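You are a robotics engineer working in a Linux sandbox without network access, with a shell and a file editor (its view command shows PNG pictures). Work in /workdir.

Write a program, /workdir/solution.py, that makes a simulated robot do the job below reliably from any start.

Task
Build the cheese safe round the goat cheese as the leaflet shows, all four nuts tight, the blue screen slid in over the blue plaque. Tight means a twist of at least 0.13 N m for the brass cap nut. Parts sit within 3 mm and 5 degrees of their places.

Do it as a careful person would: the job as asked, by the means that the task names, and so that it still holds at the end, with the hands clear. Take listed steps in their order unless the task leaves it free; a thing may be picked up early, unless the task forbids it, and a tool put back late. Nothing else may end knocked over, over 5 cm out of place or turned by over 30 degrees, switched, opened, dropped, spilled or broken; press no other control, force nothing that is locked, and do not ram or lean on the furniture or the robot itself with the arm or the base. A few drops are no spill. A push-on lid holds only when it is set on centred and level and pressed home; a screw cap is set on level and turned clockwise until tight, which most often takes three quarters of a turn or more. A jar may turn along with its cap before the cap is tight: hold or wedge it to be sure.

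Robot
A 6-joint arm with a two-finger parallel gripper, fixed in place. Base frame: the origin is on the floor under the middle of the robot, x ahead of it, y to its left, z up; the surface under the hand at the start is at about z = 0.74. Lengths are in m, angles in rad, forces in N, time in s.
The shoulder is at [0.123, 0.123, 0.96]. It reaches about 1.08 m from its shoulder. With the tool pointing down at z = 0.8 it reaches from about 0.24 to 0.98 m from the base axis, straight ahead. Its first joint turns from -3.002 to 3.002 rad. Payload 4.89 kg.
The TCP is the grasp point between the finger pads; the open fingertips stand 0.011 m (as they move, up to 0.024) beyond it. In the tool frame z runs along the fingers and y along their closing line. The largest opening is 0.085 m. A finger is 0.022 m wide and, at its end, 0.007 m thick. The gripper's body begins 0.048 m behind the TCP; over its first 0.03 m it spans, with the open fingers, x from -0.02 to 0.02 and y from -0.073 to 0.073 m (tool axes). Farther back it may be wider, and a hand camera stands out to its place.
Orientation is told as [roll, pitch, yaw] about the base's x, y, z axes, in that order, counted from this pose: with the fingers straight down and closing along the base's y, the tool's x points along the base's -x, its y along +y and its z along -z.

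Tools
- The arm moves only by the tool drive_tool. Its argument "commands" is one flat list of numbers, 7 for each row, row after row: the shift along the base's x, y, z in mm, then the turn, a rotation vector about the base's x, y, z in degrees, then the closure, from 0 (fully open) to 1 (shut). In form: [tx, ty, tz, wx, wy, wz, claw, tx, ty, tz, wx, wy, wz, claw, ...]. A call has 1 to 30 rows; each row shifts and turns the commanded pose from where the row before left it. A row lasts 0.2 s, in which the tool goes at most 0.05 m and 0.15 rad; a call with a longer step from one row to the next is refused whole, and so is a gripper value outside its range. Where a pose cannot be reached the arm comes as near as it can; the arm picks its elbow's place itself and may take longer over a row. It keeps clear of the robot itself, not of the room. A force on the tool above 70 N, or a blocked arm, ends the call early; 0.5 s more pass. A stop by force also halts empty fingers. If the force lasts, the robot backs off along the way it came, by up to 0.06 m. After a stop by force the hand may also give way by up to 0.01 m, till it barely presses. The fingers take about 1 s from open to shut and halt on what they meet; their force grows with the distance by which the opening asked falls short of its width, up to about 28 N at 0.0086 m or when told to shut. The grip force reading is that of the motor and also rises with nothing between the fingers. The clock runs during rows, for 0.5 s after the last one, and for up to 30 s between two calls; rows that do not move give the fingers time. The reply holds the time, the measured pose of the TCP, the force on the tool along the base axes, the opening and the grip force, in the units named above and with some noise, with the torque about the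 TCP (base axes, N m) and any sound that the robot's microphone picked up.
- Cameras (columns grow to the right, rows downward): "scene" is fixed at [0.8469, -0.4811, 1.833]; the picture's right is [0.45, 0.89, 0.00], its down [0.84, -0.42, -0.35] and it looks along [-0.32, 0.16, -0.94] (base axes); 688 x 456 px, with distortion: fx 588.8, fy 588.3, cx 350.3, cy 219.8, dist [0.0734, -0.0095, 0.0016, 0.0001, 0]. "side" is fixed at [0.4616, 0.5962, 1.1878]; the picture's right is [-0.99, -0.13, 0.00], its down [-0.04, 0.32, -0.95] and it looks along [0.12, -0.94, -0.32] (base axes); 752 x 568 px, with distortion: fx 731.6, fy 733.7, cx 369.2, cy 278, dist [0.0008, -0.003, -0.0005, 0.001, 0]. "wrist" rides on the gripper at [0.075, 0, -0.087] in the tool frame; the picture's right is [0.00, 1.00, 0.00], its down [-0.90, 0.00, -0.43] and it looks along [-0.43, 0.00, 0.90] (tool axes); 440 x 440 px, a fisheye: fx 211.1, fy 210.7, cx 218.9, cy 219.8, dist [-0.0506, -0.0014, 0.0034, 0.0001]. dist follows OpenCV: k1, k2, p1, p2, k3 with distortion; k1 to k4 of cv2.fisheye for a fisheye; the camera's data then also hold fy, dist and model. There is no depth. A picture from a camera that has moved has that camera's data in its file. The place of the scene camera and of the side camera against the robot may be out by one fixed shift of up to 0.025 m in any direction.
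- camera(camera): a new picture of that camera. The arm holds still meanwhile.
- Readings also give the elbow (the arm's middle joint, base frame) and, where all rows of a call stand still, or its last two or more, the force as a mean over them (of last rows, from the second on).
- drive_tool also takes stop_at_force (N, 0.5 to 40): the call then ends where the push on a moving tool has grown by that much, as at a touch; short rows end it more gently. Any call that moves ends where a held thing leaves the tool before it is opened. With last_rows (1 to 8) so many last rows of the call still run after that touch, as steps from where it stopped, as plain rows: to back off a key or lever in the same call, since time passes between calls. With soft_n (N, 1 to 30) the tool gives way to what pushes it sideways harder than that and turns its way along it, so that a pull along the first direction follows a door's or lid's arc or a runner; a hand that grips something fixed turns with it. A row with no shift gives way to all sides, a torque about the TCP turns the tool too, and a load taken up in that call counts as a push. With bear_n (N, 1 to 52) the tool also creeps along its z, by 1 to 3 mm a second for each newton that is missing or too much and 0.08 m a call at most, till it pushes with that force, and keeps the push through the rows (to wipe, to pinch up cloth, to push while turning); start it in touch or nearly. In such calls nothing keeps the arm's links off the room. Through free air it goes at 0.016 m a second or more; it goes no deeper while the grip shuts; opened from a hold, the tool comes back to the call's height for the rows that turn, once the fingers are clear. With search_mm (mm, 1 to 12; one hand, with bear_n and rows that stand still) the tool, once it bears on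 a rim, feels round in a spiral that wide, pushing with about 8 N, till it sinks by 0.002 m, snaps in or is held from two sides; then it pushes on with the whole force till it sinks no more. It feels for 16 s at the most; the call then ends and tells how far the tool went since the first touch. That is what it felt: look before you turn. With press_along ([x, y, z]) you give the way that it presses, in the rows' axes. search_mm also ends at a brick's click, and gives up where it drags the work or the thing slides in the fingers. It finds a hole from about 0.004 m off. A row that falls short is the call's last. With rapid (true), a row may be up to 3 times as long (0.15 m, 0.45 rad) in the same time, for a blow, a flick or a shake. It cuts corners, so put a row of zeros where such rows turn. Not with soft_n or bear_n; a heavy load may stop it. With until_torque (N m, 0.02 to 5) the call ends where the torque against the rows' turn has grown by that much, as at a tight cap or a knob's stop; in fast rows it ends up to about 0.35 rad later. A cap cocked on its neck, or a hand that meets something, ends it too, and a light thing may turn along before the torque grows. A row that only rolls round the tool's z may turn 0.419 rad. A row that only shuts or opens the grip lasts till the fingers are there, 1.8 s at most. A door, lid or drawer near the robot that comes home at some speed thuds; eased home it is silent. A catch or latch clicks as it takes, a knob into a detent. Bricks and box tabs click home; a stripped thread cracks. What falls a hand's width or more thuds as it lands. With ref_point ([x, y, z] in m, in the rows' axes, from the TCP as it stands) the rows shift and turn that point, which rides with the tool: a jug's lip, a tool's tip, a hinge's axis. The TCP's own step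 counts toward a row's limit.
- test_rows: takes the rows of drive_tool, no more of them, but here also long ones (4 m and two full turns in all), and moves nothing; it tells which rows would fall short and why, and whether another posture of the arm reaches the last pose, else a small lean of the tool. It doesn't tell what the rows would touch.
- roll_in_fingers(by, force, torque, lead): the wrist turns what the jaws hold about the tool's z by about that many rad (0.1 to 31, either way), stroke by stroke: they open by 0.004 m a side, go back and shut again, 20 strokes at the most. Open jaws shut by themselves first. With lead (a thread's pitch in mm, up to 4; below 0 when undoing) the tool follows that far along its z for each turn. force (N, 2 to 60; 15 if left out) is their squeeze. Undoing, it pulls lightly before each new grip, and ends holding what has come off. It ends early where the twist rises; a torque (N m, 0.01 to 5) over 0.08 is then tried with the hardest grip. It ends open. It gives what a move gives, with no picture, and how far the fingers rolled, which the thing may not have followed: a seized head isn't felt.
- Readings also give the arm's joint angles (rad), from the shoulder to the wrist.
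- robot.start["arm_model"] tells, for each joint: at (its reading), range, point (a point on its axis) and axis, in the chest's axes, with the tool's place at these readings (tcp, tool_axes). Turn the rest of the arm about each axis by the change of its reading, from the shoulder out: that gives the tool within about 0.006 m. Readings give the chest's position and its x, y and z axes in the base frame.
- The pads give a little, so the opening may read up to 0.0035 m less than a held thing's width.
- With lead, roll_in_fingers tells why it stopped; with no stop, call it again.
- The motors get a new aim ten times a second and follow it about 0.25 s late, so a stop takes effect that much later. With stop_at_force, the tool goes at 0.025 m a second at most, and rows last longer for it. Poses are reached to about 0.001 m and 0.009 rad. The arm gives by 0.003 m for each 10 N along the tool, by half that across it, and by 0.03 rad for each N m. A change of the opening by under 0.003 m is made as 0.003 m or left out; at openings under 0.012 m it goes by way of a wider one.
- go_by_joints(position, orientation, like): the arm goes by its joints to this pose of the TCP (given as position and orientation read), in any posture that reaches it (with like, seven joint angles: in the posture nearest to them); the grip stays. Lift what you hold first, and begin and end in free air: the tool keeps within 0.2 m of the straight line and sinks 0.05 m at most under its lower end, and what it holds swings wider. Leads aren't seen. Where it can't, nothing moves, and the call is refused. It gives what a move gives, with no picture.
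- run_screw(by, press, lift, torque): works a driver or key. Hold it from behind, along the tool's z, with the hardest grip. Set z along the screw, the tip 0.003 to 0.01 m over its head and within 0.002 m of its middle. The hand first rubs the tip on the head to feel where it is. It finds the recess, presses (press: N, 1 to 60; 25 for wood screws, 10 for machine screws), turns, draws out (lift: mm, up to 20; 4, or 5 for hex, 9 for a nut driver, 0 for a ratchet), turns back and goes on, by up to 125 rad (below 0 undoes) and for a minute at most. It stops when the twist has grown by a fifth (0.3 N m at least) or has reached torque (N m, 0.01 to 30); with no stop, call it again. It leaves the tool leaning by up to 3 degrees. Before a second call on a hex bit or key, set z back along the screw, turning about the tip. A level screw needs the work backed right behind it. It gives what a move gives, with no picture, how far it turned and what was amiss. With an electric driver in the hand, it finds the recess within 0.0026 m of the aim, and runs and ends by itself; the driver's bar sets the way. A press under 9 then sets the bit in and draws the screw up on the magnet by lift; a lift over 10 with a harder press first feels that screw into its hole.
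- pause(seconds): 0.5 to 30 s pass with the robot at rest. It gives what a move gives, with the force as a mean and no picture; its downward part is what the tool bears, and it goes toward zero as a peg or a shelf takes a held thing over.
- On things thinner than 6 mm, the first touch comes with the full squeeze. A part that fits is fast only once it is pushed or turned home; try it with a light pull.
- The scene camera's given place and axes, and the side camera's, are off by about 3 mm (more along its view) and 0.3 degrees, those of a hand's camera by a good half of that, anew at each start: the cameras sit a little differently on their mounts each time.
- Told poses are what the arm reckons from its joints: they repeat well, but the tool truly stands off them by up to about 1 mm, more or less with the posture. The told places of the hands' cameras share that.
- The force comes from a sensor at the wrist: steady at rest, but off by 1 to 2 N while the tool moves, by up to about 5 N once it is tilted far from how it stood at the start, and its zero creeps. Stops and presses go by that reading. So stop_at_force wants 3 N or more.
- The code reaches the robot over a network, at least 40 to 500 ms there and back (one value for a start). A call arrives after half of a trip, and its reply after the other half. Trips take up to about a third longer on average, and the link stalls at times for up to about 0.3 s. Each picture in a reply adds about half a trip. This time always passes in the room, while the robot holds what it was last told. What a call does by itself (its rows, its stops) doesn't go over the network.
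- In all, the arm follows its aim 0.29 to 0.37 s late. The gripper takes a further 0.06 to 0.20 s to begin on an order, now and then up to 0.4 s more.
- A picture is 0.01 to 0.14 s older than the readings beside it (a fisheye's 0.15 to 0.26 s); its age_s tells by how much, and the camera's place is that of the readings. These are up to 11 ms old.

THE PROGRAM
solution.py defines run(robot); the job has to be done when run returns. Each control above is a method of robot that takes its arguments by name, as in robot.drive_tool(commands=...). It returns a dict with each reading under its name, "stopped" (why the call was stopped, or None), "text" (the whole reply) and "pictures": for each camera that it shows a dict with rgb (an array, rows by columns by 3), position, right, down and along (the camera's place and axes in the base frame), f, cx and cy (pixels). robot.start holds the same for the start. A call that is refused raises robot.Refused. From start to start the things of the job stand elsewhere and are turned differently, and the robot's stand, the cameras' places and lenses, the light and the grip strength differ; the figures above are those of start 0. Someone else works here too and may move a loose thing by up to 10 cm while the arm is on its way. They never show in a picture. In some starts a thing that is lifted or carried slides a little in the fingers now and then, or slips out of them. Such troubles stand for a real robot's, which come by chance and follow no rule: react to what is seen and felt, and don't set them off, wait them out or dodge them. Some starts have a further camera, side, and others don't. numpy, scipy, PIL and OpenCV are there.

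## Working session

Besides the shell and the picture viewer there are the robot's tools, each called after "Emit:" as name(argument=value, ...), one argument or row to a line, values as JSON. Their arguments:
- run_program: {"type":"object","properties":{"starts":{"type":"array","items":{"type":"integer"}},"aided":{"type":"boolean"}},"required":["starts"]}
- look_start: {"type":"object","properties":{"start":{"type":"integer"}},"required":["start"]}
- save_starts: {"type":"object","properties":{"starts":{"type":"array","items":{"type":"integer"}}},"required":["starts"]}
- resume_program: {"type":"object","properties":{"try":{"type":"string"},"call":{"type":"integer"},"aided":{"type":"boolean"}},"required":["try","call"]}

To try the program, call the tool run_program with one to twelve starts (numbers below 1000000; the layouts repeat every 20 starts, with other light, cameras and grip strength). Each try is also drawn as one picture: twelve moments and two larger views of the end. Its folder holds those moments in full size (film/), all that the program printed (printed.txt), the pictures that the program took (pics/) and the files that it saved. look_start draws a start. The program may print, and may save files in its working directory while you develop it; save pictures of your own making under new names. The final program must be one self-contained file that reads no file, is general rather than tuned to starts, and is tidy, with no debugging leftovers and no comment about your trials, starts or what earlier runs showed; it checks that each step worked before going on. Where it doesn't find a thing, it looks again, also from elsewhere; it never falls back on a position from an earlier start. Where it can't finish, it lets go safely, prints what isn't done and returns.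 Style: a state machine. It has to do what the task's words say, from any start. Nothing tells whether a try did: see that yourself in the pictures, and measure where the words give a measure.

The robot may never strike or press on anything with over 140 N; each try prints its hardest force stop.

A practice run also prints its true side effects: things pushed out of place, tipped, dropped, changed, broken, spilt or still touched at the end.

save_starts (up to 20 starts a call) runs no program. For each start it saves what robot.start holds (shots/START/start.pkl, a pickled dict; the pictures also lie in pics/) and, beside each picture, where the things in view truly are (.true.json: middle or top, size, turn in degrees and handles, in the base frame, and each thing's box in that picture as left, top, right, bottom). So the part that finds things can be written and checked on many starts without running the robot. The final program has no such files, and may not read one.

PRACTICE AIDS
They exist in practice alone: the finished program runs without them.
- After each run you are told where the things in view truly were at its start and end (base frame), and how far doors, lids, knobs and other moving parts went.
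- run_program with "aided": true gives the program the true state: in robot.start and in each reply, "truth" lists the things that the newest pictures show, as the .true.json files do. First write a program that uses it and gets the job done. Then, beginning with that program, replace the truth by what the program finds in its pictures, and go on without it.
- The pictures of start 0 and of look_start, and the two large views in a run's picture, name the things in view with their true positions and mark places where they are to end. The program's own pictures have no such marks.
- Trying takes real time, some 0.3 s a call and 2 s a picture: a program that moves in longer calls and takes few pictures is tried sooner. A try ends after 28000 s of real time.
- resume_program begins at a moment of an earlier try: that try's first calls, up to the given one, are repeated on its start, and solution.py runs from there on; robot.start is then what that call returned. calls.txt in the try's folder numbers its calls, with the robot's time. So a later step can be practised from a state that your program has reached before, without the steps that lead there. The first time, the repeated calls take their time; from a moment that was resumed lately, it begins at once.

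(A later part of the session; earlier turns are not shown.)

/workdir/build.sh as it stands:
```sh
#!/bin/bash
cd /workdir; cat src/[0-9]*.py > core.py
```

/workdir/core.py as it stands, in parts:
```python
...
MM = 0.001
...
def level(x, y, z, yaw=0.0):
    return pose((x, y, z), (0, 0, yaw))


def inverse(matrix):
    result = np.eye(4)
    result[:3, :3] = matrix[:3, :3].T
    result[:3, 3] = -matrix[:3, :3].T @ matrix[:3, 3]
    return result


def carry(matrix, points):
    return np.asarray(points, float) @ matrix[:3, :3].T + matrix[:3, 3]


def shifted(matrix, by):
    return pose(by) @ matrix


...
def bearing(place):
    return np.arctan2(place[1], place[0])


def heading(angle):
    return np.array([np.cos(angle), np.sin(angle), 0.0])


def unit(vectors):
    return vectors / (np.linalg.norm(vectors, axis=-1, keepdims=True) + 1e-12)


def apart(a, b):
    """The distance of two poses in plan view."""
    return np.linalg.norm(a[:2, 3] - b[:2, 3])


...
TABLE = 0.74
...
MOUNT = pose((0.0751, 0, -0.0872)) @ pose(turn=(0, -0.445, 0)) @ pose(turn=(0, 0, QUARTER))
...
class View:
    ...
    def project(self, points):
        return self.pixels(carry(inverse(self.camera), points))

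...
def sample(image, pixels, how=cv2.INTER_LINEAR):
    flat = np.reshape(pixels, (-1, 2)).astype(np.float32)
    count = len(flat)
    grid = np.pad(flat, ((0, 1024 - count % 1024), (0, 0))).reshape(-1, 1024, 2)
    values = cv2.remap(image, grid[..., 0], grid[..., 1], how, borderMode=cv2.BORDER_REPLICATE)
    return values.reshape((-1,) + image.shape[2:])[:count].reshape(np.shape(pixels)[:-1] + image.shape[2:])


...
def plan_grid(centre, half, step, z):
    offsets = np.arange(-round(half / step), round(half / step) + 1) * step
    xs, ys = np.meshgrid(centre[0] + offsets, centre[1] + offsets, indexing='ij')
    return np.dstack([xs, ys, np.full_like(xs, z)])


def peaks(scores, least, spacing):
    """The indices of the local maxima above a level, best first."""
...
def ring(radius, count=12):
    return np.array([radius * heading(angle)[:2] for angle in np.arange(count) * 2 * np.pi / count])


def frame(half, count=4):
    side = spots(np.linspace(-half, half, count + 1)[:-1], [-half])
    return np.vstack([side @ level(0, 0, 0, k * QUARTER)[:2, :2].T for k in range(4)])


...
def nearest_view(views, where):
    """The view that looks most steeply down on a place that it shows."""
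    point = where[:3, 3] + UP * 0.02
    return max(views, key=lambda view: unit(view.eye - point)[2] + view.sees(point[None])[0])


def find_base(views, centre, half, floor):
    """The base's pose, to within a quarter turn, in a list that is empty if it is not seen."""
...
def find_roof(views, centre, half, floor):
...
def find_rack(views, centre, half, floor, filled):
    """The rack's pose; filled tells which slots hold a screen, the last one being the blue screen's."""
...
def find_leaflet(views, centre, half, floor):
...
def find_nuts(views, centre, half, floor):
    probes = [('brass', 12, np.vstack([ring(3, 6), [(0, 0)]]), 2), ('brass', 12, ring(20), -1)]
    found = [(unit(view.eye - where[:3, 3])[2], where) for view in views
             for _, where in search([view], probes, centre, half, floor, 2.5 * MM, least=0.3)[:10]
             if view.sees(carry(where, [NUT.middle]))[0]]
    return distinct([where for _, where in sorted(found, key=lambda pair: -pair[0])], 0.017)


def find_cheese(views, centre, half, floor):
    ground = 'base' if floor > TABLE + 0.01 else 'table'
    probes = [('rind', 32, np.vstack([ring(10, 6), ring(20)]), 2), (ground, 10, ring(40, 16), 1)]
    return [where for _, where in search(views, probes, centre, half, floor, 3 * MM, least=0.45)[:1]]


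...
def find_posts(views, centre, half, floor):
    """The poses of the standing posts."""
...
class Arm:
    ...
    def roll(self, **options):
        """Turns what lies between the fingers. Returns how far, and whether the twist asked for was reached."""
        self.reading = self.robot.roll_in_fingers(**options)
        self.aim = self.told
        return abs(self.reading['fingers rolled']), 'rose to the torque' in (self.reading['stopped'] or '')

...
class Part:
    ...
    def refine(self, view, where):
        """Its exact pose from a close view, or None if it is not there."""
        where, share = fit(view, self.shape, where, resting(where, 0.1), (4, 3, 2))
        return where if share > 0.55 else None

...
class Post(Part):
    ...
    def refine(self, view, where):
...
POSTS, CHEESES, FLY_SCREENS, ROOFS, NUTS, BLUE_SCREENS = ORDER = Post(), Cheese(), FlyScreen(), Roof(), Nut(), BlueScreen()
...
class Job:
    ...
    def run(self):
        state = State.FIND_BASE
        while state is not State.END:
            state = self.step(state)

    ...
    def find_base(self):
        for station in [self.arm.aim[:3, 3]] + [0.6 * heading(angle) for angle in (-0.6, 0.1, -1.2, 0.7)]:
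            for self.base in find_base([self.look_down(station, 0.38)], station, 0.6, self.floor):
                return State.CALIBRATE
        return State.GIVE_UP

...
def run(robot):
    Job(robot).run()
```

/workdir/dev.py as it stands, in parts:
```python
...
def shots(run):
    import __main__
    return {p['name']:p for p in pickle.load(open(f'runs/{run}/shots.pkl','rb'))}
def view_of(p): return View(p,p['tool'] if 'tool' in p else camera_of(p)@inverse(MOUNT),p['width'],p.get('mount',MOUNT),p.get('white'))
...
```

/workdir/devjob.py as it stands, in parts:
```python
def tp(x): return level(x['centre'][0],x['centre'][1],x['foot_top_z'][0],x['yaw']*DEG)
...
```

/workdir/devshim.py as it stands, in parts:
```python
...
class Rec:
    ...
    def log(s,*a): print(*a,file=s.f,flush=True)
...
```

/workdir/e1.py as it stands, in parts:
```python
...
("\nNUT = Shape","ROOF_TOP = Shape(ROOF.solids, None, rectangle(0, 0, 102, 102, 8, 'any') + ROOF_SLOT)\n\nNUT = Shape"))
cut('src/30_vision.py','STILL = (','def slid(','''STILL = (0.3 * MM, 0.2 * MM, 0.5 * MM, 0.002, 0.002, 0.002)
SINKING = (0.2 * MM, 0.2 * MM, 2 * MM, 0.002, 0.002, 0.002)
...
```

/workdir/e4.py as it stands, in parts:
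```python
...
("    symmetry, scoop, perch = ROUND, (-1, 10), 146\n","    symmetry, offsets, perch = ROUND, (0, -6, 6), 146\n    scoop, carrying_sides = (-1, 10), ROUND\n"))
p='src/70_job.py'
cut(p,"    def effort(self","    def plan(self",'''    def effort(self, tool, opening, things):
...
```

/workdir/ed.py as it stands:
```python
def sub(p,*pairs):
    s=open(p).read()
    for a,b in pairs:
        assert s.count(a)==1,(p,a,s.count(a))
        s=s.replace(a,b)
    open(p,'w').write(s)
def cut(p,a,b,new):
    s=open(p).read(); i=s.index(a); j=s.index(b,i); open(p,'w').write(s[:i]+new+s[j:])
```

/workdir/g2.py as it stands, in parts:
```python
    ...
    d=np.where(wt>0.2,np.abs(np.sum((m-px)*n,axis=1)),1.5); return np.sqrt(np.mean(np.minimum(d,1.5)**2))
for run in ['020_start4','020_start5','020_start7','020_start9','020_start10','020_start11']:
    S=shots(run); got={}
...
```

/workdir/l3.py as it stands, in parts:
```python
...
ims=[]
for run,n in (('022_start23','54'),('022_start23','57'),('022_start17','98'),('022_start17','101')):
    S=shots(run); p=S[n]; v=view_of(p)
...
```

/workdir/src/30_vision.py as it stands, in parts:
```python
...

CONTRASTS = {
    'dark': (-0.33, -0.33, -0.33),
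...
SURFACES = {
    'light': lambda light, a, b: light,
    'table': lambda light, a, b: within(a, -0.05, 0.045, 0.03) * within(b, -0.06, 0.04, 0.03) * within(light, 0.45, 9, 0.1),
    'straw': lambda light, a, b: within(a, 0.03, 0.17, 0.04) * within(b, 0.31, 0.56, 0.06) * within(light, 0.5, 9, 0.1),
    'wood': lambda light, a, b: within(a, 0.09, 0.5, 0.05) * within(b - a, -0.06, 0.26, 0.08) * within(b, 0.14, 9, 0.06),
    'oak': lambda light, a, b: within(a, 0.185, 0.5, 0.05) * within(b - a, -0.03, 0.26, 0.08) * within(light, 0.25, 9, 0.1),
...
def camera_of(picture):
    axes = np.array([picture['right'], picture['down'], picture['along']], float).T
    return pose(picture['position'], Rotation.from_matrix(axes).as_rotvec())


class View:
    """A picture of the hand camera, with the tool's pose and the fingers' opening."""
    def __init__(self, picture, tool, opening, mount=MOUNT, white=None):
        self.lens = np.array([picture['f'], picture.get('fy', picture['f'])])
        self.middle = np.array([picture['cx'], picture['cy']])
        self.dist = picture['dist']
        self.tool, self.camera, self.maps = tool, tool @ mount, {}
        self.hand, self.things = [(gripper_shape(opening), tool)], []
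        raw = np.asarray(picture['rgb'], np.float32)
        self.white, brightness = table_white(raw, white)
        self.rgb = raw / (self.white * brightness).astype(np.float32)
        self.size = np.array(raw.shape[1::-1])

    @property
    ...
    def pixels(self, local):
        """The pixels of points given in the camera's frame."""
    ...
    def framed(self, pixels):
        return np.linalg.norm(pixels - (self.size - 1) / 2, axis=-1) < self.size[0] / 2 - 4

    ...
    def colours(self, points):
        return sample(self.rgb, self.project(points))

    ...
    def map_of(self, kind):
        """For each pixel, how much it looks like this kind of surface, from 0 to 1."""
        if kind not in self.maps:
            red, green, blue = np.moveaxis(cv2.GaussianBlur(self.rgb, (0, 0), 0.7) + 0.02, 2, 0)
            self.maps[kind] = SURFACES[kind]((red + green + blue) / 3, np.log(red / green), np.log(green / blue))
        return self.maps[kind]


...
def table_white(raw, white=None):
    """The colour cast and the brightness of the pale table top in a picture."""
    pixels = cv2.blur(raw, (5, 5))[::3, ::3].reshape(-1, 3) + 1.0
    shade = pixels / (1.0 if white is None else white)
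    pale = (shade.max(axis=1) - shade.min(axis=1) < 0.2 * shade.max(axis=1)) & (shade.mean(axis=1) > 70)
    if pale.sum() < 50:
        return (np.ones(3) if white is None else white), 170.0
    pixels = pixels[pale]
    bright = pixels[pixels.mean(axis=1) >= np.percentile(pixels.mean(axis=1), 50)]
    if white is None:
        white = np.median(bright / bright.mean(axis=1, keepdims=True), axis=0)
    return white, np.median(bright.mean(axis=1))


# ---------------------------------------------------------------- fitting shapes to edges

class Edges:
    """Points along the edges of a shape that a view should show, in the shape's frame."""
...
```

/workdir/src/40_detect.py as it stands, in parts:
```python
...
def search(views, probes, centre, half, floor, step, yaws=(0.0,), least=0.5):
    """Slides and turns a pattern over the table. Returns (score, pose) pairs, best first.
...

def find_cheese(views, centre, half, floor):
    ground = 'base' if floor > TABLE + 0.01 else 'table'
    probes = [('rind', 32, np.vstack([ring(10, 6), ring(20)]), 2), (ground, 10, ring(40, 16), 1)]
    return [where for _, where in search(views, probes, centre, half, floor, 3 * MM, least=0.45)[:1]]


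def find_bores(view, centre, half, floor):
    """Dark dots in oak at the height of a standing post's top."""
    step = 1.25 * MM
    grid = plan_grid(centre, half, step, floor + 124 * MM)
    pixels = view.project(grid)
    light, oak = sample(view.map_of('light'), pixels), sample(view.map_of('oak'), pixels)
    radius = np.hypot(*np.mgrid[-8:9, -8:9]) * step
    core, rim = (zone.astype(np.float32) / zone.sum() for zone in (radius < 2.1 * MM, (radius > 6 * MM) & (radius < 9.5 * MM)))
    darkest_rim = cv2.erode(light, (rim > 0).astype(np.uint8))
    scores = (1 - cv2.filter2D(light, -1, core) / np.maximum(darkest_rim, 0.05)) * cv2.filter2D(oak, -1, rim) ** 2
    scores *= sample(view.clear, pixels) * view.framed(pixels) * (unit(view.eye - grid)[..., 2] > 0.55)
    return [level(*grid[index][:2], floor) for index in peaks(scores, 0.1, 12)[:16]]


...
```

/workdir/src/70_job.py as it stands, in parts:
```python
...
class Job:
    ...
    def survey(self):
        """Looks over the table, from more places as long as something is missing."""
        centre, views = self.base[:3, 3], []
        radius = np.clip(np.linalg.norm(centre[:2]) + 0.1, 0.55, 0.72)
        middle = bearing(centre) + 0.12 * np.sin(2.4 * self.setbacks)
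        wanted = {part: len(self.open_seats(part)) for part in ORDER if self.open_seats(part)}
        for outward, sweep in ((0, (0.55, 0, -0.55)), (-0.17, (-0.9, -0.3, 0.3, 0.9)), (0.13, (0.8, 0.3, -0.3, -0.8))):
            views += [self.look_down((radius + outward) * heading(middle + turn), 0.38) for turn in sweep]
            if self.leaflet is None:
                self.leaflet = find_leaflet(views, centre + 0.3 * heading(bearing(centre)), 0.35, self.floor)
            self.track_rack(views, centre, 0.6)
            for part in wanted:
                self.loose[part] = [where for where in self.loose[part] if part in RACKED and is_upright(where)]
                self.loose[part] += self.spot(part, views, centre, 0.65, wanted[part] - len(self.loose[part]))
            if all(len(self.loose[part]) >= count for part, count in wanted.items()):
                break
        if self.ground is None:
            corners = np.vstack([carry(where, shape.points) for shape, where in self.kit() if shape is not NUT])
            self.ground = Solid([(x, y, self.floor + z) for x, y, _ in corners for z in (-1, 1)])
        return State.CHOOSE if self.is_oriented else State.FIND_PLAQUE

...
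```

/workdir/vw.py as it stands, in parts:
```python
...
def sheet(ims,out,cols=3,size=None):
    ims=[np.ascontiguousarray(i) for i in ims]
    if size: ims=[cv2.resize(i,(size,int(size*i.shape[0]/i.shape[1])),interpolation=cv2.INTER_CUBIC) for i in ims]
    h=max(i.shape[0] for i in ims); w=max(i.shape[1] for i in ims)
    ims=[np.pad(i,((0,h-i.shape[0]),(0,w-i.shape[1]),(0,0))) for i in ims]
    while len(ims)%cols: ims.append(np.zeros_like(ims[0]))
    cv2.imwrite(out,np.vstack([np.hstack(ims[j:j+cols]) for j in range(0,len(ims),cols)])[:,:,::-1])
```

View /workdir/v/a.png

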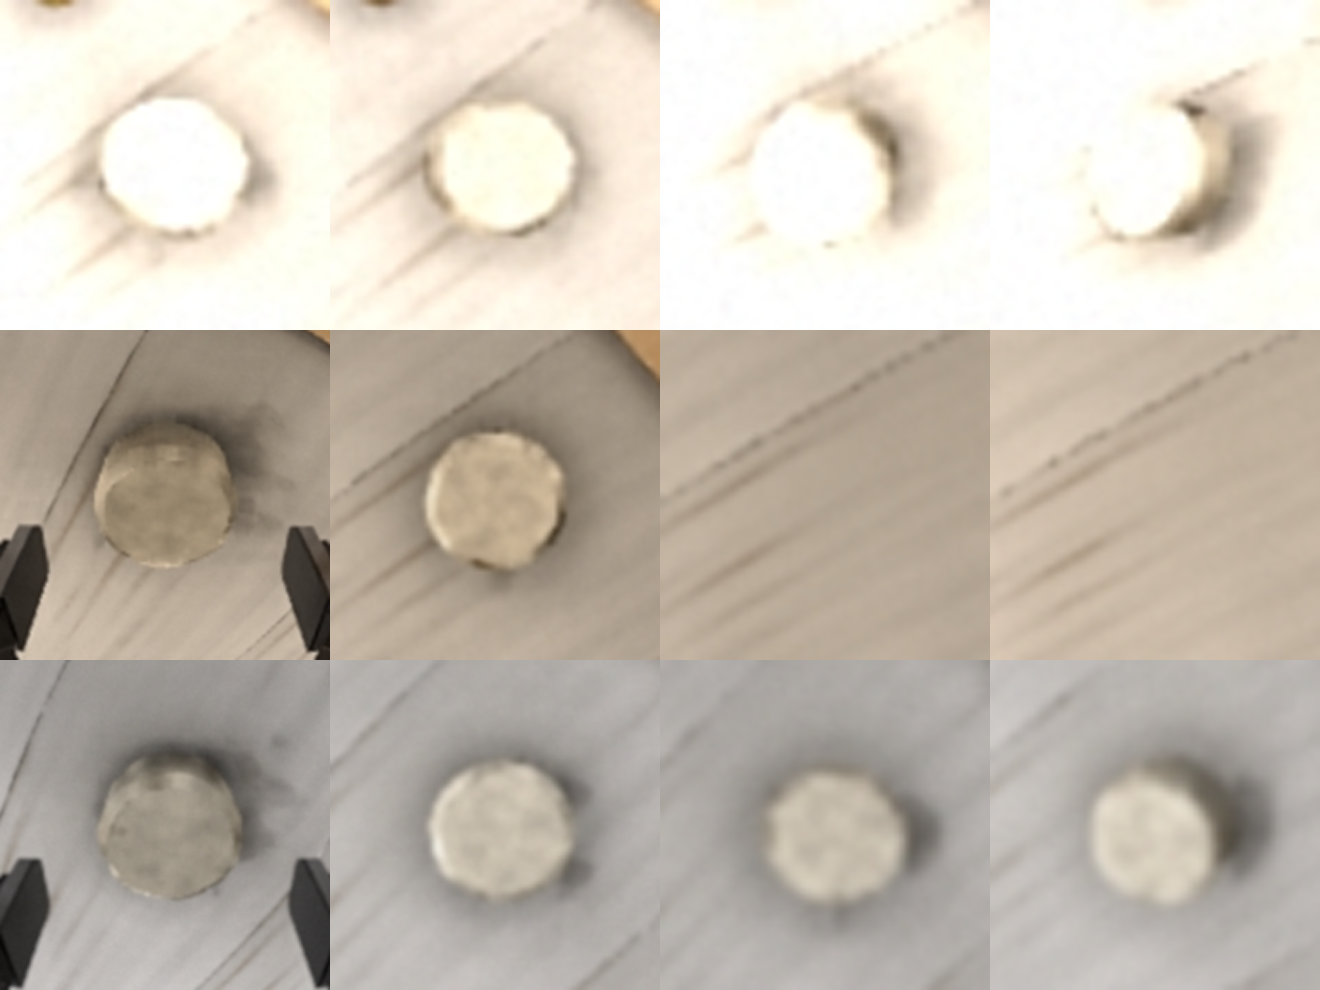

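```bash
cd /workdir && python3 - <<'E'
from ed import *
sub('src/30_vision.py',("""        self.rgb = raw / (self.white * brightness).astype(np.float32)
""","""        self.rgb = raw / (self.white * brightness).astype(np.float32)
        self.is_red_clipped = raw[..., 0] > CLIPPED
"""),
("""            self.maps[kind] = SURFACES[kind]((red + green + blue) / 3, np.log(red / green), np.log(green / blue))
""","""            a, b = np.log(red / green), np.log(green / blue)
            a = np.where(self.is_red_clipped, np.maximum(a, np.minimum(b / 2, 0.125)), a)
            self.maps[kind] = SURFACES[kind]((red + green + blue) / 3, a, b)
"""),
("""    \"\"\"For each pixel, how much it looks like this kind of surface, from 0 to 1.\"\"\"
""","""    \"\"\"For each pixel, how much it looks like this kind of surface, from 0 to 1. Overexposed red is guessed from the other colours.\"\"\"
"""),
("""    if white is None:
        white = np.median(bright / bright.mean(axis=1, keepdims=True), axis=0)
    return white, np.median(bright.mean(axis=1))
""","""    if white is None:
        sound = pixels[pixels.max(axis=1) < max(CLIPPED - 4, np.percentile(pixels.max(axis=1), 5))]
        sound = sound[sound.mean(axis=1) >= np.percentile(sound.mean(axis=1), 50)]
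        white = np.median(sound / sound.mean(axis=1, keepdims=True), axis=0)
    return white, np.median(bright.mean(axis=1))
"""),
("""CONTRASTS = {""","""CLIPPED = 249
CONTRASTS = {"""))
E
./build.sh; cat > ds.py <<'E'
from dev import *
import glob,os
def runs():
    return [r[5:] for r in sorted(glob.glob('runs/0[2-9]*_start*')) if os.path.exists(r+'/shots.pkl') and r[5:8] not in('021','024','025')]
def truth0(S,name):
    out=[]
    for p in S.values():
        if p['tag'].startswith(('FIND','CALIB','SURVEY:')) and p['tag'].endswith(':'):
            for x in p['read'].get('truth',[]):
                if x['name']==name and all(np.linalg.norm(np.subtract(x['centre'],y['centre']))>0.005 for y in out): out.append(x)
    return out
def bright(S,level_):
    """views with the gain raised so that the table is at level_"""
    ps=list(S.values()); tb=np.median([table_white(p['rgb'].astype(np.float32))[1] for p in ps if p['tag']=='SURVEY:'])
    g=1 if level_ is None or tb>240 else level_/tb
    def pic(p): q=dict(p); q['rgb']=np.clip(p['rgb']*g,0,255); return q
    white=table_white(pic(ps[0])['rgb'].astype(np.float32))[0]
    def view(p): return View(pic(p),p['tool'] if 'tool' in p else camera_of(p)@inverse(MOUNT),p['width'],p.get('mount',MOUNT),white)
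    return view,white
E
cat > t13.py <<'E'
from ds import *
from multiprocessing import Pool
def one(run):
    S=shots(run); sv=[p for p in S.values() if p['tag']=='SURVEY:']; 
    if not sv or 'floor' not in sv[0]: return ''
    c=sv[0]['base'][:3,3]; fl=sv[0]['floor']; out=run[4:].ljust(9)
    for lv in (None,260,280):
        view,w=bright(S,lv); V=[view(p) for p in sv[:3]]
        def ok(found,name,tol=0.012):
            T=truth0(S,name); m=sum(any(np.linalg.norm(f[:2,3]-t['centre'][:2])<tol for f in found) for t in T); return '%d%s'%(m,'+%d'%(len(found)-m) if len(found)>m else '')
        p0=list(S.values())[0]; p1=list(S.values())[1]
        rk=find_rack(V,c,0.6,fl,[1,1,1,1])
        out+=' | w%.3f %.3f b%s%s r%s c%s p%s n%s k%s l%s'%(np.log(w[0]/w[1]),np.log(w[1]/w[2]),ok(find_base([view(p0)],p0['tool'][:3,3],0.6,0.74),'cheese safe base'),ok(find_base([view(p1)],c,0.15,0.74),'cheese safe base'),ok(find_roof(V,c,0.65,fl),'slotted roof board'),ok(find_cheese(V,c,0.65,fl),'dry goat cheese'),ok(find_posts(V,c,0.65,fl),'grooved post'),ok(find_nuts(V,c,0.65,fl),'brass cap nut'),int(rk is not None and apart(rk,sv[-1]['rack'] if sv[-1]['rack'] is not None else rk)<0.01),ok([x for x in [find_leaflet(V,c+0.3*heading(bearing(c)),0.35,fl)] if x is not None],'leaflet'))
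    return out
if __name__=='__main__':
    with Pool(4) as P:
        for o in P.imap(one,runs()): print(o)
E
nproc; time OMP_NUM_THREADS=1 python3 t13.py
```

```text
2
start10   | w0.027 0.040 b11 r1 c1 p4 n4 k1 l1 | w0.037 0.049 b11 r1 c0+1 p4 n4 k1 l1 | w0.035 0.044 b01 r1 c0+1 p4 n4 k1 l1
start11   | w0.017 0.029 b11 r1 c1 p3 n4 k1 l1 | w0.038 0.053 b11 r1 c0+1 p3 n4 k1 l1 | w0.055 0.073 b00 r0 c0 p2 n4 k1 l0
start4    | w-0.012 0.037 b11 r1 c1 p4 n4 k1 l1 | w-0.012 0.038 b11 r1 c0 p4 n4 k1 l1 | w-0.008 0.043 b11 r1 c0 p4 n4 k1 l1
start5    | w0.016 0.042 b11 r1 c1 p4 n4 k1 l1 | w0.024 0.051 b11 r1 c0+1 p3 n4 k1 l1 | w0.030 0.053 b00 r1 c0+1 p3 n4 k1 l1
start6    | w0.017 0.090 b11 r1 c1 p4 n4 k1 l1 | w0.017 0.092 b11 r1 c0 p4 n4 k1 l0 | w0.021 0.098 b11 r1 c0 p4 n4 k1 l0
start7    | w0.054 0.082 b11 r1 c1 p4 n4 k1 l1 | w0.059 0.096 b11 r1 c0 p4 n4 k1 l0 | w0.058 0.090 b11 r1 c0 p4 n4 k1 l0
start8    | w0.002 0.010 b11 r1 c1 p4 n4 k1 l1 | w0.010 0.018 b11 r1 c0+1 p4 n4 k1 l1 | w0.034 0.043 b11 r0 c0+1 p4 n4 k1 l1
start9    | w0.021 0.060 b11 r1 c1 p4 n4 k1 l1 | w0.031 0.060 b11 r1 c0+1 p3 n4 k1 l1 | w0.029 0.045 b01 r1 c0 p3 n4 k1 l1
start12   | w-0.012 0.026 b01 r1 c1 p4 n4 k1 l1 | w-0.001 0.042 b01 r1 c0 p4 n4 k1 l1 | w0.040 0.125 b00 r0 c0 p1 n4 k1 l0
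start13   | w-0.022 0.065 b11 r1 c1 p4 n4 k1 l1 | w-0.009 0.078 b11 r0 c0 p4 n4 k1 l0 | w0.003 0.085 b11 r0 c0+1 p3 n4 k1 l0
start14   | w-0.028 0.049 b11 r1 c1 p4 n4 k1 l1 | w-0.006 0.065 b11 r1 c0+1 p4 n4 k1 l0 | w0.016 0.090 b00 r0 c0 p1 n4 k1 l0
start15   | w0.067 0.095 b11 r1 c1 p4 n4 k1 l1 | w0.067 0.096 b11 r1 c0 p4 n4 k1 l0 | w0.067 0.098 b11 r1 c0 p4 n4 k1 l0
start16   | w0.083 0.107 b11 r1 c1 p4 n4 k1 l1 | w0.085 0.112 b11 r1 c0 p4 n4 k1 l0 | w0.056 0.082 b11 r1 c0 p4 n4 k1 l0
start17   | w-0.018 0.032 b11 r1 c1 p3 n4 k1 l1 | w-0.016 0.036 b11 r1 c1 p3 n4 k1 l1 | w-0.008 0.047 b11 r0 c0+1 p2 n4 k1 l1
start18   | w0.015 0.092 b11 r1 c1 p4 n4 k1 l1 | w0.025 0.093 b11 r1 c0 p4 n4 k1 l1 | w0.023 0.064 b11 r1 c0 p4 n4 k1 l1
start19   | w0.012 0.051 b11 r1 c1 p4 n4 k1 l1 | w0.026 0.062 b01 r1 c0+1 p4 n4 k1 l1 | w0.028 0.058 b01 r1 c0+1 p4 n4 k1 l1
start21   | w0.018 0.050 b11 r1 c1 p4 n4 k1 l1 | w0.026 0.055 b11 r1 c0 p4 n4 k1 l1 | w0.030 0.055 b11 r1 c0+1 p4 n4 k1 l1
start23   | w-0.032 0.016 b11 r1 c1 p4 n4 k1 l1 | w-0.010 0.036 b11 r1 c0+1 p4 n4 k1 l1 | w0.015 0.070 b00 r0 c0+1 p0 n4 k1 l0
start17   | w-0.018 0.032 b11 r1 c1 p3 n4 k1 l1 | w-0.016 0.036 b11 r1 c1 p3 n4 k1 l1 | w-0.007 0.048 b11 r0 c0+1 p3 n4 k0 l1
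start17   | w-0.018 0.032 b11 r1 c1 p2 n4 k1 l1 | w-0.016 0.036 b11 r1 c1 p2 n4 k1 l1 | w-0.006 0.049 b11 r0 c0+1 p2 n4 k1 l1
start1    | w0.044 0.043 b11 r1 c1 p4 n3 k1 l1 | w0.054 0.054 b11 r1 c0+1 p4 n3 k1 l1 | w0.054 0.051 b01 r0 c0+1 p4 n4 k1 l1
start100  | w0.007 0.039 b11 r1 c1 p3 n4 k1 l1 | w0.034 0.065 b11 r1 c0+1 p3 n4 k1 l0 | w0.034 0.057 b01 r0 c0+1 p3 n4 k1 l0
start101  | w-0.032 0.014 b11 r1 c1 p4 n3 k1 l1 | w-0.028 0.020 b11 r1 c0+1 p4 n3 k1 l1 | w0.025 0.112 b00 r0 c0+1 p0 n3 k0 l0
start102  | w0.070 0.080 b11 r0 c0+1 p3 n4 k1 l0 | w0.070 0.080 b11 r0 c0+1 p3 n4 k1 l0 | w0.070 0.080 b11 r0 c0+1 p3 n4 k1 l0
start103  | w0.018 0.077 b11 r1 c1 p4 n4 k1 l1 | w0.028 0.080 b01 r1 c0+1 p4 n4 k1 l0 | w0.030 0.073 b01 r1 c0+1 p4 n4 k1 l0
start104  | w-0.020 0.019 b11 r1 c1 p3 n4 k1 l1 | w-0.018 0.021 b11 r1 c0+1 p3 n4 k1 l1 | w-0.014 0.024 b11 r0 c0+1 p3 n4 k1 l1
start105  | w0.014 0.050 b11 r1 c1 p4 n4 k1 l1 | w0.018 0.057 b11 r1 c0 p4 n4 k1 l1 | w0.022 0.061 b11 r1 c0 p4 n4 k1 l1
start16   | w0.083 0.107 b11 r1 c1 p4 n4 k1 l1 | w0.085 0.112 b11 r1 c0 p4 n4 k1 l0 | w0.054 0.080 b11 r1 c0 p4 n4 k1 l0
start18   | w0.015 0.092 b11 r1 c1 p4 n4 k1 l1 | w0.025 0.093 b11 r1 c0 p4 n4 k1 l1 | w0.023 0.063 b11 r1 c0 p4 n4 k1 l1
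start19   | w0.012 0.051 b0+11 r1 c1 p4 n4 k1 l1 | w0.026 0.063 b01 r1 c0+1 p4 n4 k1 l1 | w0.030 0.059 b01 r1 c0+1 p4 n4 k1 l1
start3    | w0.023 0.019 b11 r1 c1 p3 n4 k1 l1 | w0.029 0.028 b11 r1 c0+1 p3 n4 k1 l1 | w0.041 0.045 b01 r1 c0+1 p3 n4 k1 l1
start4    | w-0.012 0.037 b11 r1 c1 p3 n4 k1 l1 | w-0.011 0.038 b11 r1 c0 p3 n4 k1 l1 | w-0.006 0.046 b11 r1 c0+1 p3 n4 k1 l1
real	2m18.953s
user	4m16.365s
sys	0m10.757s
```

```bash
cd /workdir && cat > t14.py <<'E'
from ds import *
def ab(c): return np.array([np.log(c[0]/c[1]),np.log(c[1]/c[2])])
for run in runs()[::2]+['027_start102']:
    S=shots(run); sv=[p for p in S.values() if p['tag']=='SURVEY:'][:3]; p0=list(S.values())[0]
    w=table_white(p0['rgb'].astype(np.float32))[0]; v0=view_of(p0)
    yy,xx=np.mgrid[:440,:440]; hand=cv2.erode(((v0.clear==0)&(np.hypot(yy-220,xx-220)<205)).astype(np.uint8),np.ones((25,25),np.uint8))>0
    h=cv2.blur(p0['rgb'].astype(np.float32),(5,5))[hand]; h=h[h.mean(1)<90]
    out=run[4:].ljust(9)+' w %s hand-w %s %.0f'%((ab(w)*1000).round(),((ab(h.mean(0))-ab(w))*1000).round(),h.mean())
    for name,z,pts in (('slotted roof board',0.008,frame(58)),('cheese safe base',0.019,frame(30)),('dry goat cheese',0.033,ring(12))):
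        T=tp(truth0(S,name)[0]); v=nearest_view([view_of(p) for p in sv],T); p=[p for p in sv if np.allclose(p['tool'],v.tool)][0]
        c=np.median(sample(p['rgb'].astype(np.float32),v.project(carry(T,[(x*MM,y*MM,z) for x,y in pts]))),0); tb=table_white(p['rgb'].astype(np.float32),w)[1]
        out+=' | %s %s'%(((c/w/tb)*100).round(),((ab(c)-ab(w))*100).round()) if '102' not in run else ' | %s %.0f'%(c,tb)
    print(out)
E
python3 t14.py
```

```text
start10   w [27. 40.] hand-w [29. -8.] 33 | [101.  86.  66.] [16. 26.] | [103.  92.  62.] [10. 40.] | [115. 112. 104.] [3. 7.]
start4    w [-12.  37.] hand-w [38. 49.] 27 | [99. 85. 66.] [16. 25.] | [99. 89. 59.] [11. 41.] | [108. 105.  98.] [3. 7.]
start6    w [17. 90.] hand-w [47. 58.] 28 | [101.  86.  66.] [16. 26.] | [100.  90.  59.] [11. 42.] | [103. 100.  93.] [3. 8.]
start8    w [ 2. 10.] hand-w [29. -8.] 28 | [103.  87.  68.] [16. 25.] | [102.  92.  61.] [11. 41.] | [118. 116. 108.] [2. 7.]
start12   w [-12.  26.] hand-w [ 35. -16.] 30 | [100.  85.  65.] [16. 26.] | [96. 86. 57.] [11. 41.] | [113. 109. 102.] [3. 7.]
start14   w [-28.  49.] hand-w [19.  8.] 33 | [101.  87.  69.] [16. 23.] | [100.  90.  61.] [11. 39.] | [104. 101.  93.] [2. 9.]
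start16   w [ 83. 107.] hand-w [59. 32.] 31 | [101.  86.  66.] [16. 26.] | [94. 84. 56.] [11. 41.] | [106. 103.  96.] [3. 7.]
start18   w [15. 92.] hand-w [33. 27.] 28 | [100.  85.  64.] [16. 27.] | [98. 88. 57.] [11. 43.] | [107. 104.  96.] [3. 8.]
start21   w [18. 50.] hand-w [41. 13.] 30 | [101.  86.  67.] [16. 25.] | [101.  90.  61.] [11. 39.] | [110. 108. 100.] [2. 7.]
start17   w [-18.  32.] hand-w [34. 41.] 30 | [100.  85.  66.] [17. 25.] | [102.  92.  61.] [10. 41.] | [102.  99.  92.] [3. 8.]
start1    w [44. 43.] hand-w [48.  6.] 33 | [100.  85.  67.] [16. 24.] | [98. 88. 59.] [11. 39.] | [108. 108. 101.] [-0.  7.]
start101  w [-32.  14.] hand-w [13. -5.] 33 | [99. 85. 67.] [16. 24.] | [98. 89. 61.] [10. 38.] | [107. 105.  98.] [2. 7.]
start103  w [18. 77.] hand-w [31. 13.] 40 | [98. 84. 66.] [16. 24.] | [97. 87. 59.] [11. 40.] | [111. 109. 102.] [2. 7.]
start105  w [14. 50.] hand-w [54. 42.] 28 | [99. 84. 65.] [16. 26.] | [97. 87. 58.] [11. 41.] | [113. 110. 102.] [3. 7.]
start18   w [15. 92.] hand-w [34. 28.] 28 | [99. 85. 65.] [16. 27.] | [98. 87. 57.] [11. 43.] | [106. 102.  95.] [3. 8.]
start3    w [23. 19.] hand-w [40. 12.] 35 | [99. 84. 66.] [16. 25.] | [97. 87. 59.] [11. 40.] | [112. 109. 102.] [2. 7.]
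start102  w [70. 80.] hand-w [42.  3.] 43 | [254.73 231.15 171.45] 252 | [254.8  249.86 161.69] 255 | [254.85 254.62 254.62] 252
```

```bash
cd /workdir && python3 - <<'E'
from ed import *
sub('src/30_vision.py',("""        self.is_red_clipped = raw[..., 0] > CLIPPED
""","""        self.clipped = raw > CLIPPED
"""),
("""            a = np.where(self.is_red_clipped, np.maximum(a, np.minimum(b / 2, 0.125)), a)
""","""            b = np.where(self.clipped[..., 1], np.maximum(b, 0), b)
            a = np.where(self.clipped[..., 0], np.maximum(a, np.minimum(b / 2, 0.125)), a)
"""),
("Overexposed red is guessed from the other colours.","Overexposed colours are guessed."))
cut('src/30_vision.py',"""    pixels = pixels[pale]
""","""

# ---------------------------------------------------------------- fitting""","""    pixels, lights = pixels[pale], pixels[pale].mean(axis=1)
    brightness = np.percentile(lights, 75)
    if white is None:
        table = pixels[lights > 0.82 * brightness]
        table = table[table.max(axis=1) <= max(CLIPPED, np.percentile(table.max(axis=1), 5))]
        white = np.median(table / table.mean(axis=1, keepdims=True), axis=0)
    return white, brightness
""")
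E
./build.sh; cat > t15.py <<'E'
from ds import *
from multiprocessing import Pool
def discs(view,centre,half,floor,ri=20,ro=31,cap=0.05):
    step=2.5*MM
    grid=plan_grid(centre,half,step,floor+32*MM); px=view.project(grid)
    light=sample(view.map_of('light'),px); pale=sample(np.maximum(view.map_of('table'),view.map_of('rind')),px)*sample(view.clear,px)*view.framed(px)
    def at(im,spot): return np.roll(im,tuple(-np.round(spot*MM/step).astype(int)),(0,1))
    sc=np.mean([np.clip((at(light,s*ri)-at(light,s*ro))/cap,-1,1) for s in ring(1,16)],axis=0)
    pl=np.mean([at(pale,s) for s in np.vstack([ring(10,6),ring(20,10),ring(45,16)])],axis=0)
    sc=cv2.GaussianBlur(sc*pl**2*(unit(view.eye-grid)[...,2]>0.8),(0,0),0.8)
    return [(sc[i],level(*grid[i][:2],floor)) for i in peaks(sc,0.3,10)[:4]]
def one(run):
    S=shots(run); sv=[p for p in S.values() if p['tag']=='SURVEY:']; lo=[p for p in S.values() if p['tag']=='LOCATE:cheese'][:1]
    c=sv[0]['base'][:3,3]; fl=sv[0]['floor']; out=run[4:].ljust(9); T=np.array(truth0(S,'dry goat cheese')[0]['centre'])
    for lv in (None,260,280):
        view,w=bright(S,lv); out+=' | w%3.0f %3.0f'%(1000*np.log(w[0]/w[1]),1000*np.log(w[1]/w[2]))
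        for V,cc,half in (([view(p) for p in sv[:3]],c,0.65),([view(p) for p in lo],T,0.13)):
            f=[x for v in V for x in discs(v,cc,half,fl)]
            good=[s for s,w_ in f if np.linalg.norm(w_[:2,3]-T[:2])<0.008]; bad=[s for s,w_ in f if np.linalg.norm(w_[:2,3]-T[:2])>=0.008]
            col=find_cheese(V,cc,half,fl) if V else []
            out+='  %.2f/%.2f%s'%(max(good+[0]),max(bad+[0]),'-' if not col else 'C' if np.linalg.norm(col[0][:2,3]-T[:2])<0.008 else 'x')
    return out
if __name__=='__main__':
    with Pool(2) as P:
        for o in P.imap(one,runs()): print(o)
E
time OMP_NUM_THREADS=1 python3 t15.py
```

```text
start10   | w 29  42  0.95/0.73C  0.99/0.53C | w 31  46  0.71/0.66x  0.98/0.45- | w 29  41  0.54/0.53x  0.97/0.34-
start11   | w 18  31  0.97/0.63C  0.98/0.53C | w 22  34  0.94/0.57-  0.95/0.46- | w 31  45  0.82/0.55x  0.79/0.38-
start4    | w-11  38  0.99/0.69C  0.98/0.53C | w-11  39  0.99/0.63-  0.98/0.55C | w -9  40  0.95/0.56-  0.95/0.46C
start5    | w 17  44  0.88/0.66C  0.97/0.53C | w 21  48  0.80/0.58-  0.95/0.36- | w 21  45  0.58/0.52x  0.77/0.31-
start6    | w 18  92  0.00/0.60C  0.96/0.68C | w 18  93  0.00/0.60-  0.96/0.67C | w 19  96  0.00/0.60-  0.96/0.62C
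start7    | w 55  85  0.94/0.74C  0.97/0.53C | w 55  95  0.79/0.65-  0.96/0.45- | w 46  82  0.71/0.58-  0.96/0.44-
start8    | w  3  11  0.65/0.69C  0.97/0.55C | w  6  14  0.00/0.69x  0.95/0.50- | w 11  19  0.00/0.70x  0.86/0.42-
start9    | w 23  62  0.91/0.76C  0.97/0.58C | w 24  60  0.67/0.68-  0.89/0.44- | w 23  47  0.47/0.61-  0.73/0.38-
start12   | w-11  28  0.98/0.66C  0.96/0.53C | w -7  33  0.91/0.65-  0.96/0.48- | w -0  34  0.70/0.65x  0.90/0.42-
start13   | w-21  68  0.86/0.64C  0.96/0.56C | w-13  72  0.77/0.60x  0.92/0.57C | w -4  74  0.63/0.53x  0.95/0.59-
start14   | w-27  51  0.95/0.72C  0.95/0.58C | w-15  54  0.81/0.60x  0.93/0.43- | w -2  60  0.60/0.49x  0.80/0.37-
start15   | w 68  97  0.96/0.65C  0.98/0.55C | w 68  97  0.84/0.59-  0.92/0.52- | w 68  98  0.65/0.57-  0.97/0.49-
start16   | w 85 109  0.95/0.72C  0.96/0.51C | w 84 112  0.90/0.72-  0.97/0.47C | w 69 105  0.87/0.64-  0.92/0.41-
start17   | w-17  33  0.87/0.70C  0.97/0.59C | w-16  34  0.86/0.62C  0.93/0.49- | w-13  38  0.72/0.53x  0.97/0.41-
start18   | w 17  94  0.95/0.61C  0.95/0.52C | w 20  94  0.91/0.60-  0.90/0.52C | w 21  68  0.77/0.46x  0.87/0.44-
start19   | w 13  53  0.98/0.73C  0.99/0.50C | w 17  52  0.95/0.66x  0.94/0.47C | w 19  46  0.85/0.56x  0.95/0.45-
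start21   | w 20  52  0.96/0.65C  0.97/0.56C | w 22  53  0.62/0.61-  0.93/0.39- | w 21  47  0.40/0.51-  0.90/0.35-
start23   | w-32  17  0.97/0.75C  0.97/0.63C | w-21  21  0.94/0.66x  0.92/0.59- | w -2  41  0.87/0.59x  0.95/0.50-
start17   | w-17  34  0.76/0.69C  0.97/0.57C | w-16  35  0.72/0.66C  0.97/0.44- | w-12  38  0.72/0.50x  0.94/0.37-
start17   | w-17  34  0.85/0.66C  0.97/0.59C | w-16  35  0.78/0.64C  0.96/0.46- | w-12  39  0.71/0.47x  0.96/0.37-
start1    | w 46  46  0.95/0.64C  0.98/0.61C | w 47  50  0.52/0.63-  0.93/0.47C | w 43  48  0.45/0.54-  0.91/0.37-
start100  | w  8  40  0.98/0.66C  0.97/0.67C | w 18  47  0.91/0.65x  0.96/0.63C | w 23  50  0.86/0.54x  0.93/0.62-
start101  | w-33  13  0.96/0.65C  0.98/0.56C | w-32  14  0.80/0.67x  0.93/0.47C | w-26  18  0.63/0.59x  0.95/0.39-
start102  | w 68  79  0.87/0.52x  0.00/0.00- | w 68  79  0.87/0.52x  0.00/0.00- | w 68  79  0.87/0.52x  0.00/0.00-
start103  | w 19  79  0.93/0.74C  0.96/0.55C | w 22  75  0.74/0.68x  0.97/0.55C | w 24  67  0.56/0.58x  0.92/0.54C
start104  | w-19  20  0.97/0.65C  0.97/0.57C | w-18  21  0.89/0.63x  0.91/0.45C | w-15  23  0.63/0.57x  0.96/0.41-
start105  | w 16  53  0.93/0.69C  0.96/0.52C | w 17  56  0.84/0.63-  0.91/0.49C | w 19  58  0.63/0.59-  0.94/0.42-
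start16   | w 85 109  0.96/0.72C  0.97/0.54C | w 84 112  0.92/0.72-  0.97/0.52C | w 68 103  0.88/0.64-  0.91/0.46C
start18   | w 17  94  0.92/0.63C  0.93/0.68C | w 20  93  0.89/0.64-  0.93/0.68C | w 21  65  0.72/0.46-  0.73/0.46x
start19   | w 13  53  0.98/0.69C  0.97/0.48C | w 18  52  0.96/0.69x  0.95/0.45- | w 19  45  0.83/0.57x  0.93/0.45-
start3    | w 24  20  0.98/0.78C  0.98/0.55C | w 26  24  0.81/0.71x  0.94/0.54- | w 28  29  0.54/0.63x  0.97/0.38-
start4    | w-11  38  0.99/0.69C  0.98/0.56C | w-11  39  0.95/0.63-  0.98/0.50C | w -8  41  0.75/0.64x  0.92/0.47C
real	0m28.898s
user	0m50.669s
sys	0m3.973s
```

```bash
cd /workdir && python3 - <<'E'
from ed import *
cut('src/40_detect.py',"def find_cheese(","def find_bores(",'''def bright_disc(view, centre, half, floor, ground):
    """The best match, as (score, pose), of a pale disc like the cheese's top that is brighter than all round it."""
    step = 2.5 * MM
    grid = plan_grid(centre, half + 0.045, step, floor + 32 * MM)
    pixels = view.project(grid)
    light, around = (sample(view.map_of(kind), pixels) for kind in ('light', ground))
    pale = sample(np.maximum(view.map_of('table'), view.map_of('rind')), pixels)

    def at(values, spot):
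        return np.roll(values, tuple(-np.round(spot * MM / step).astype(int)), (0, 1))

    rim = np.mean([np.clip((at(light, 20 * spot) - at(light, 31 * spot)) / 0.05, -1, 1) for spot in ring(1, 16)], axis=0)
    colour = np.mean([at(pale, 15 * spot) + at(np.maximum(pale, around), 45 * spot) for spot in ring(1, 16)], axis=0) / 2
    steep = sample(view.clear, pixels) * view.framed(pixels) * (unit(view.eye - grid)[..., 2] > 0.8)
    scores = cv2.GaussianBlur(rim * colour ** 2 * steep, (0, 0), 0.8)[18:-18, 18:-18]
    return scores.max(), level(*grid[18:-18, 18:-18].reshape(-1, 3)[scores.argmax(), :2], floor)


def find_cheese(views, centre, half, floor):
    """The cheese is told by its shape, or, where the hand shades it, by its colour."""
    ground = 'base' if floor > TABLE + 0.01 else 'table'
    score, where = max((bright_disc(view, centre, half, floor, ground) for view in views), key=lambda pair: pair[0])
    if score > 0.8:
        return [where]
    probes = [('rind', 32, np.vstack([ring(10, 6), ring(20)]), 2), (ground, 10, ring(40, 16), 1)]
    return [where for _, where in search(views, probes, centre, half, floor, 3 * MM, least=0.45)[:1]]


''')
sub('src/70_job.py',("""            if all(len(self.loose[part]) >= count for part, count in wanted.items()):
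                break""","""            if self.setbacks < 10 and all(len(self.loose[part]) >= count for part, count in wanted.items()):
                break"""),
("Looks over the table, from more places as long as something is missing.","Looks over the table, from more places if something is missing or an earlier search was in vain."))
E
./build.sh; cat > t15.py <<'E'
from ds import *
from multiprocessing import Pool
def one(run):
    S=shots(run); sv=[p for p in S.values() if p['tag']=='SURVEY:']
    fl=sv[0]['floor']; out=run[4:].ljust(9); T=np.array(truth0(S,'dry goat cheese')[0]['centre'])
    for lv in (None,270):
        view,w=bright(S,lv); out+=' |'
        for tag in ('LOCATE:cheese','APPROACH:cheese','VERIFY:cheese'):
          for p in [p for p in S.values() if p['tag']==tag][:1]:
            X=[x for x in p['read']['truth'] if x['name']=='dry goat cheese'][0]; t=tp(X); t[2,3]=fl+(0.018 if 'VER' in tag else 0)
            r=CHEESES.refine(view(p),shifted(t,(0.006,-0.004,0)))
            out+=' %s'%('   None   ' if r is None else '(%4.1f %4.1f)'%tuple((r-t)[:2,3]*1000))
    return out
if __name__=='__main__':
    with Pool(2) as P:
        for o in P.imap(one,runs()[::2]): print(o)
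E
time OMP_NUM_THREADS=1 python3 t15.py; sed -i 's/for o in P.imap(one,runs())/for o in P.imap(one,runs()[1::2])/' t13.py; OMP_NUM_THREADS=1 python3 t13.py | sed 's/w-\?0\.[0-9]* 0\.[0-9]*//g'
```

```text
start10   | (-0.0  0.5) ( 0.1 -0.0) | (-0.6 -0.2) (-0.5  0.2)
start4    | ( 0.5  0.3) ( 0.0  1.0) | ( 0.5  0.2) ( 0.4  1.4)
start6    | (-0.0 -0.7) (-0.2 -0.1) | (-0.2 -0.7) ( 0.1 -0.1)
start8    | (-4.3 -1.4) (-0.1 -0.4) | (-1.9 -2.8) ( 0.1 -0.3)
start12   | (-0.2  0.1) (-0.1  0.1) (-0.3 -0.2) | (-0.7  0.3) (-0.2  0.1) (-0.3  0.0)
start14   | (-0.2 -0.8) (-0.1 -0.2) (-0.3 -0.1) | (-1.0 -1.1) (-0.1 -0.3) (-0.4  0.2)
start16   | (-0.6 -0.0) (-0.7 -0.3) (-0.2 -0.3) | (-0.9 -0.3) (-0.7 -0.3) ( 0.2 -0.2)
start18   | ( 0.8 -0.4) ( 0.8 -0.4) ( 0.9 -0.3) | ( 0.6 -0.4) ( 0.9 -0.4) ( 1.5 -0.5)
start21   | (-0.9 -0.8) (-0.6 -1.5) ( 0.6 -0.7) | (-1.5 -0.7) (-0.6 -1.5) (-3.5 -0.9)
start17   | (-0.5  0.6) ( 0.1 -0.2) (-0.8  1.3) | (-1.4  0.7) ( 0.0 -0.2) (-0.4  1.7)
start1    | (-0.1 -1.0) (-0.2 -1.2) ( 0.4  0.2) | (-0.1 -1.4) (-0.2 -1.2) ( 0.5 -0.7)
start101  | ( 0.1 -0.8) ( 0.0 -1.4) (-0.2  0.2) | (-0.4 -1.1) ( 0.1 -1.4) (-0.1  0.2)
start103  | ( 0.3  0.1) ( 0.5  0.1) ( 0.5 -0.0) | ( 0.1  0.2) (-1.3  1.4) ( 0.2  0.4)
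start105  | ( 0.8  3.5) ( 0.7 -0.2) ( 0.0  0.5) | ( 0.1  3.0) ( 0.8 -0.3) ( 0.5  0.4)
start18   | ( 1.0 -0.3) ( 0.7 -0.2) ( 0.4  0.0) | ( 1.0 -0.3) ( 0.7 -0.1) ( 1.0 -1.2)
start3    | ( 0.7  0.1) ( 1.3  0.2) ( 0.6  0.7) | (-0.7  0.2) ( 1.3  0.2) ( 0.6  0.6)
start11   |  b11 r1 c1 p3 n4 k1 l1 |  b11 r1 c1 p3 n4 k1 l1 |  b01 r1 c1 p2 n4 k1 l1
start5    |  b11 r1 c1 p4 n4 k1 l1 |  b11 r1 c1 p4 n4 k1 l1 |  b00 r1 c0+1 p3 n4 k1 l1
start7    |  b11 r1 c1 p4 n4 k1 l1 |  b11 r1 c0 p4 n4 k1 l1 |  b11 r1 c0 p4 n4 k1 l1
start9    |  b11 r1 c1 p4 n4 k1 l1 |  b11 r1 c0 p3 n4 k1 l1 |  b01 r1 c0 p3 n4 k1 l1
start13   |  b11 r1 c1 p4 n4 k1 l1 |  b11 r1 c0+1 p4 n4 k1 l1 |  b11 r0 c0+1 p3 n4 k1 l1
start15   |  b11 r1 c1 p4 n4 k1 l1 |  b11 r1 c1 p4 n4 k1 l1 |  b11 r1 c0 p4 n4 k1 l1
start17   |  b11 r1 c1 p3 n4 k1 l1 |  b11 r1 c1 p3 n4 k1 l1 |  b11 r0 c0+1 p2 n4 k1 l1
start19   |  b11 r1 c1 p4 n4 k1 l1 |  b01 r1 c1 p4 n4 k1 l1 |  b01 r1 c1 p4 n4 k1 l1
start23   |  b11 r1 c1 p4 n4 k1 l1 |  b11 r1 c1 p4 n4 k1 l1 |  b11 r1 c1 p3 n4 k1 l1
start17   |  b11 r1 c1 p2 n4 k1 l1 |  b11 r1 c1 p2 n4 k1 l1 |  b11 r0 c0+1 p2 n4 k1 l1
start100  |  b11 r1 c1 p3 n4 k1 l1 |  b11 r1 c1 p3 n4 k1 l1 |  b01 r0 c1 p3 n4 k1 l1
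start102  |  b11 r0 c1 p3 n4 k1 l1 |  b11 r0 c1 p3 n4 k1 l1 |  b11 r0 c1 p3 n4 k1 l1
start104  |  b11 r1 c1 p3 n4 k1 l1 |  b11 r1 c1 p3 n4 k1 l1 |  b11 r0 c0+1 p3 n4 k1 l1
start16   |  b11 r1 c1 p4 n4 k1 l1 |  b11 r1 c1 p4 n4 k1 l1 |  b11 r1 c1 p4 n4 k1 l1
start19   |  b11 r1 c1 p4 n4 k1 l1 |  b01 r1 c1 p4 n4 k1 l1 |  b01 r1 c1 p4 n4 k1 l1
start4    |  b11 r1 c1 p3 n4 k1 l1 |  b11 r1 c1 p3 n4 k1 l1 |  b11 r1 c0+1 p3 n4 k1 l1
real	0m4.349s
user	0m5.671s
sys	0m1.367s
```

```bash
cd /workdir && cat > t16.py <<'E'
from ds import *
ims=[]
for run,lv,idx in (('027_start102',None,'22'),('020_start5',280,'4'),('022_start17',280,'18')):
    S=shots(run); view,w=bright(S,lv); v=view(S[idx]); print(w)
    ims.append(np.clip(v.rgb*230,0,255).astype(np.uint8))
    for k in ('pine','straw','oak'): ims.append(np.repeat((v.map_of(k)*255).astype(np.uint8)[...,None],3,2))
sheet(ims,'v/a.png',4,330)
E
python3 t16.py
```

```text
[1.07 1.   0.93]
[1.03 1.01 0.96]
[1.   1.02 0.98]
```

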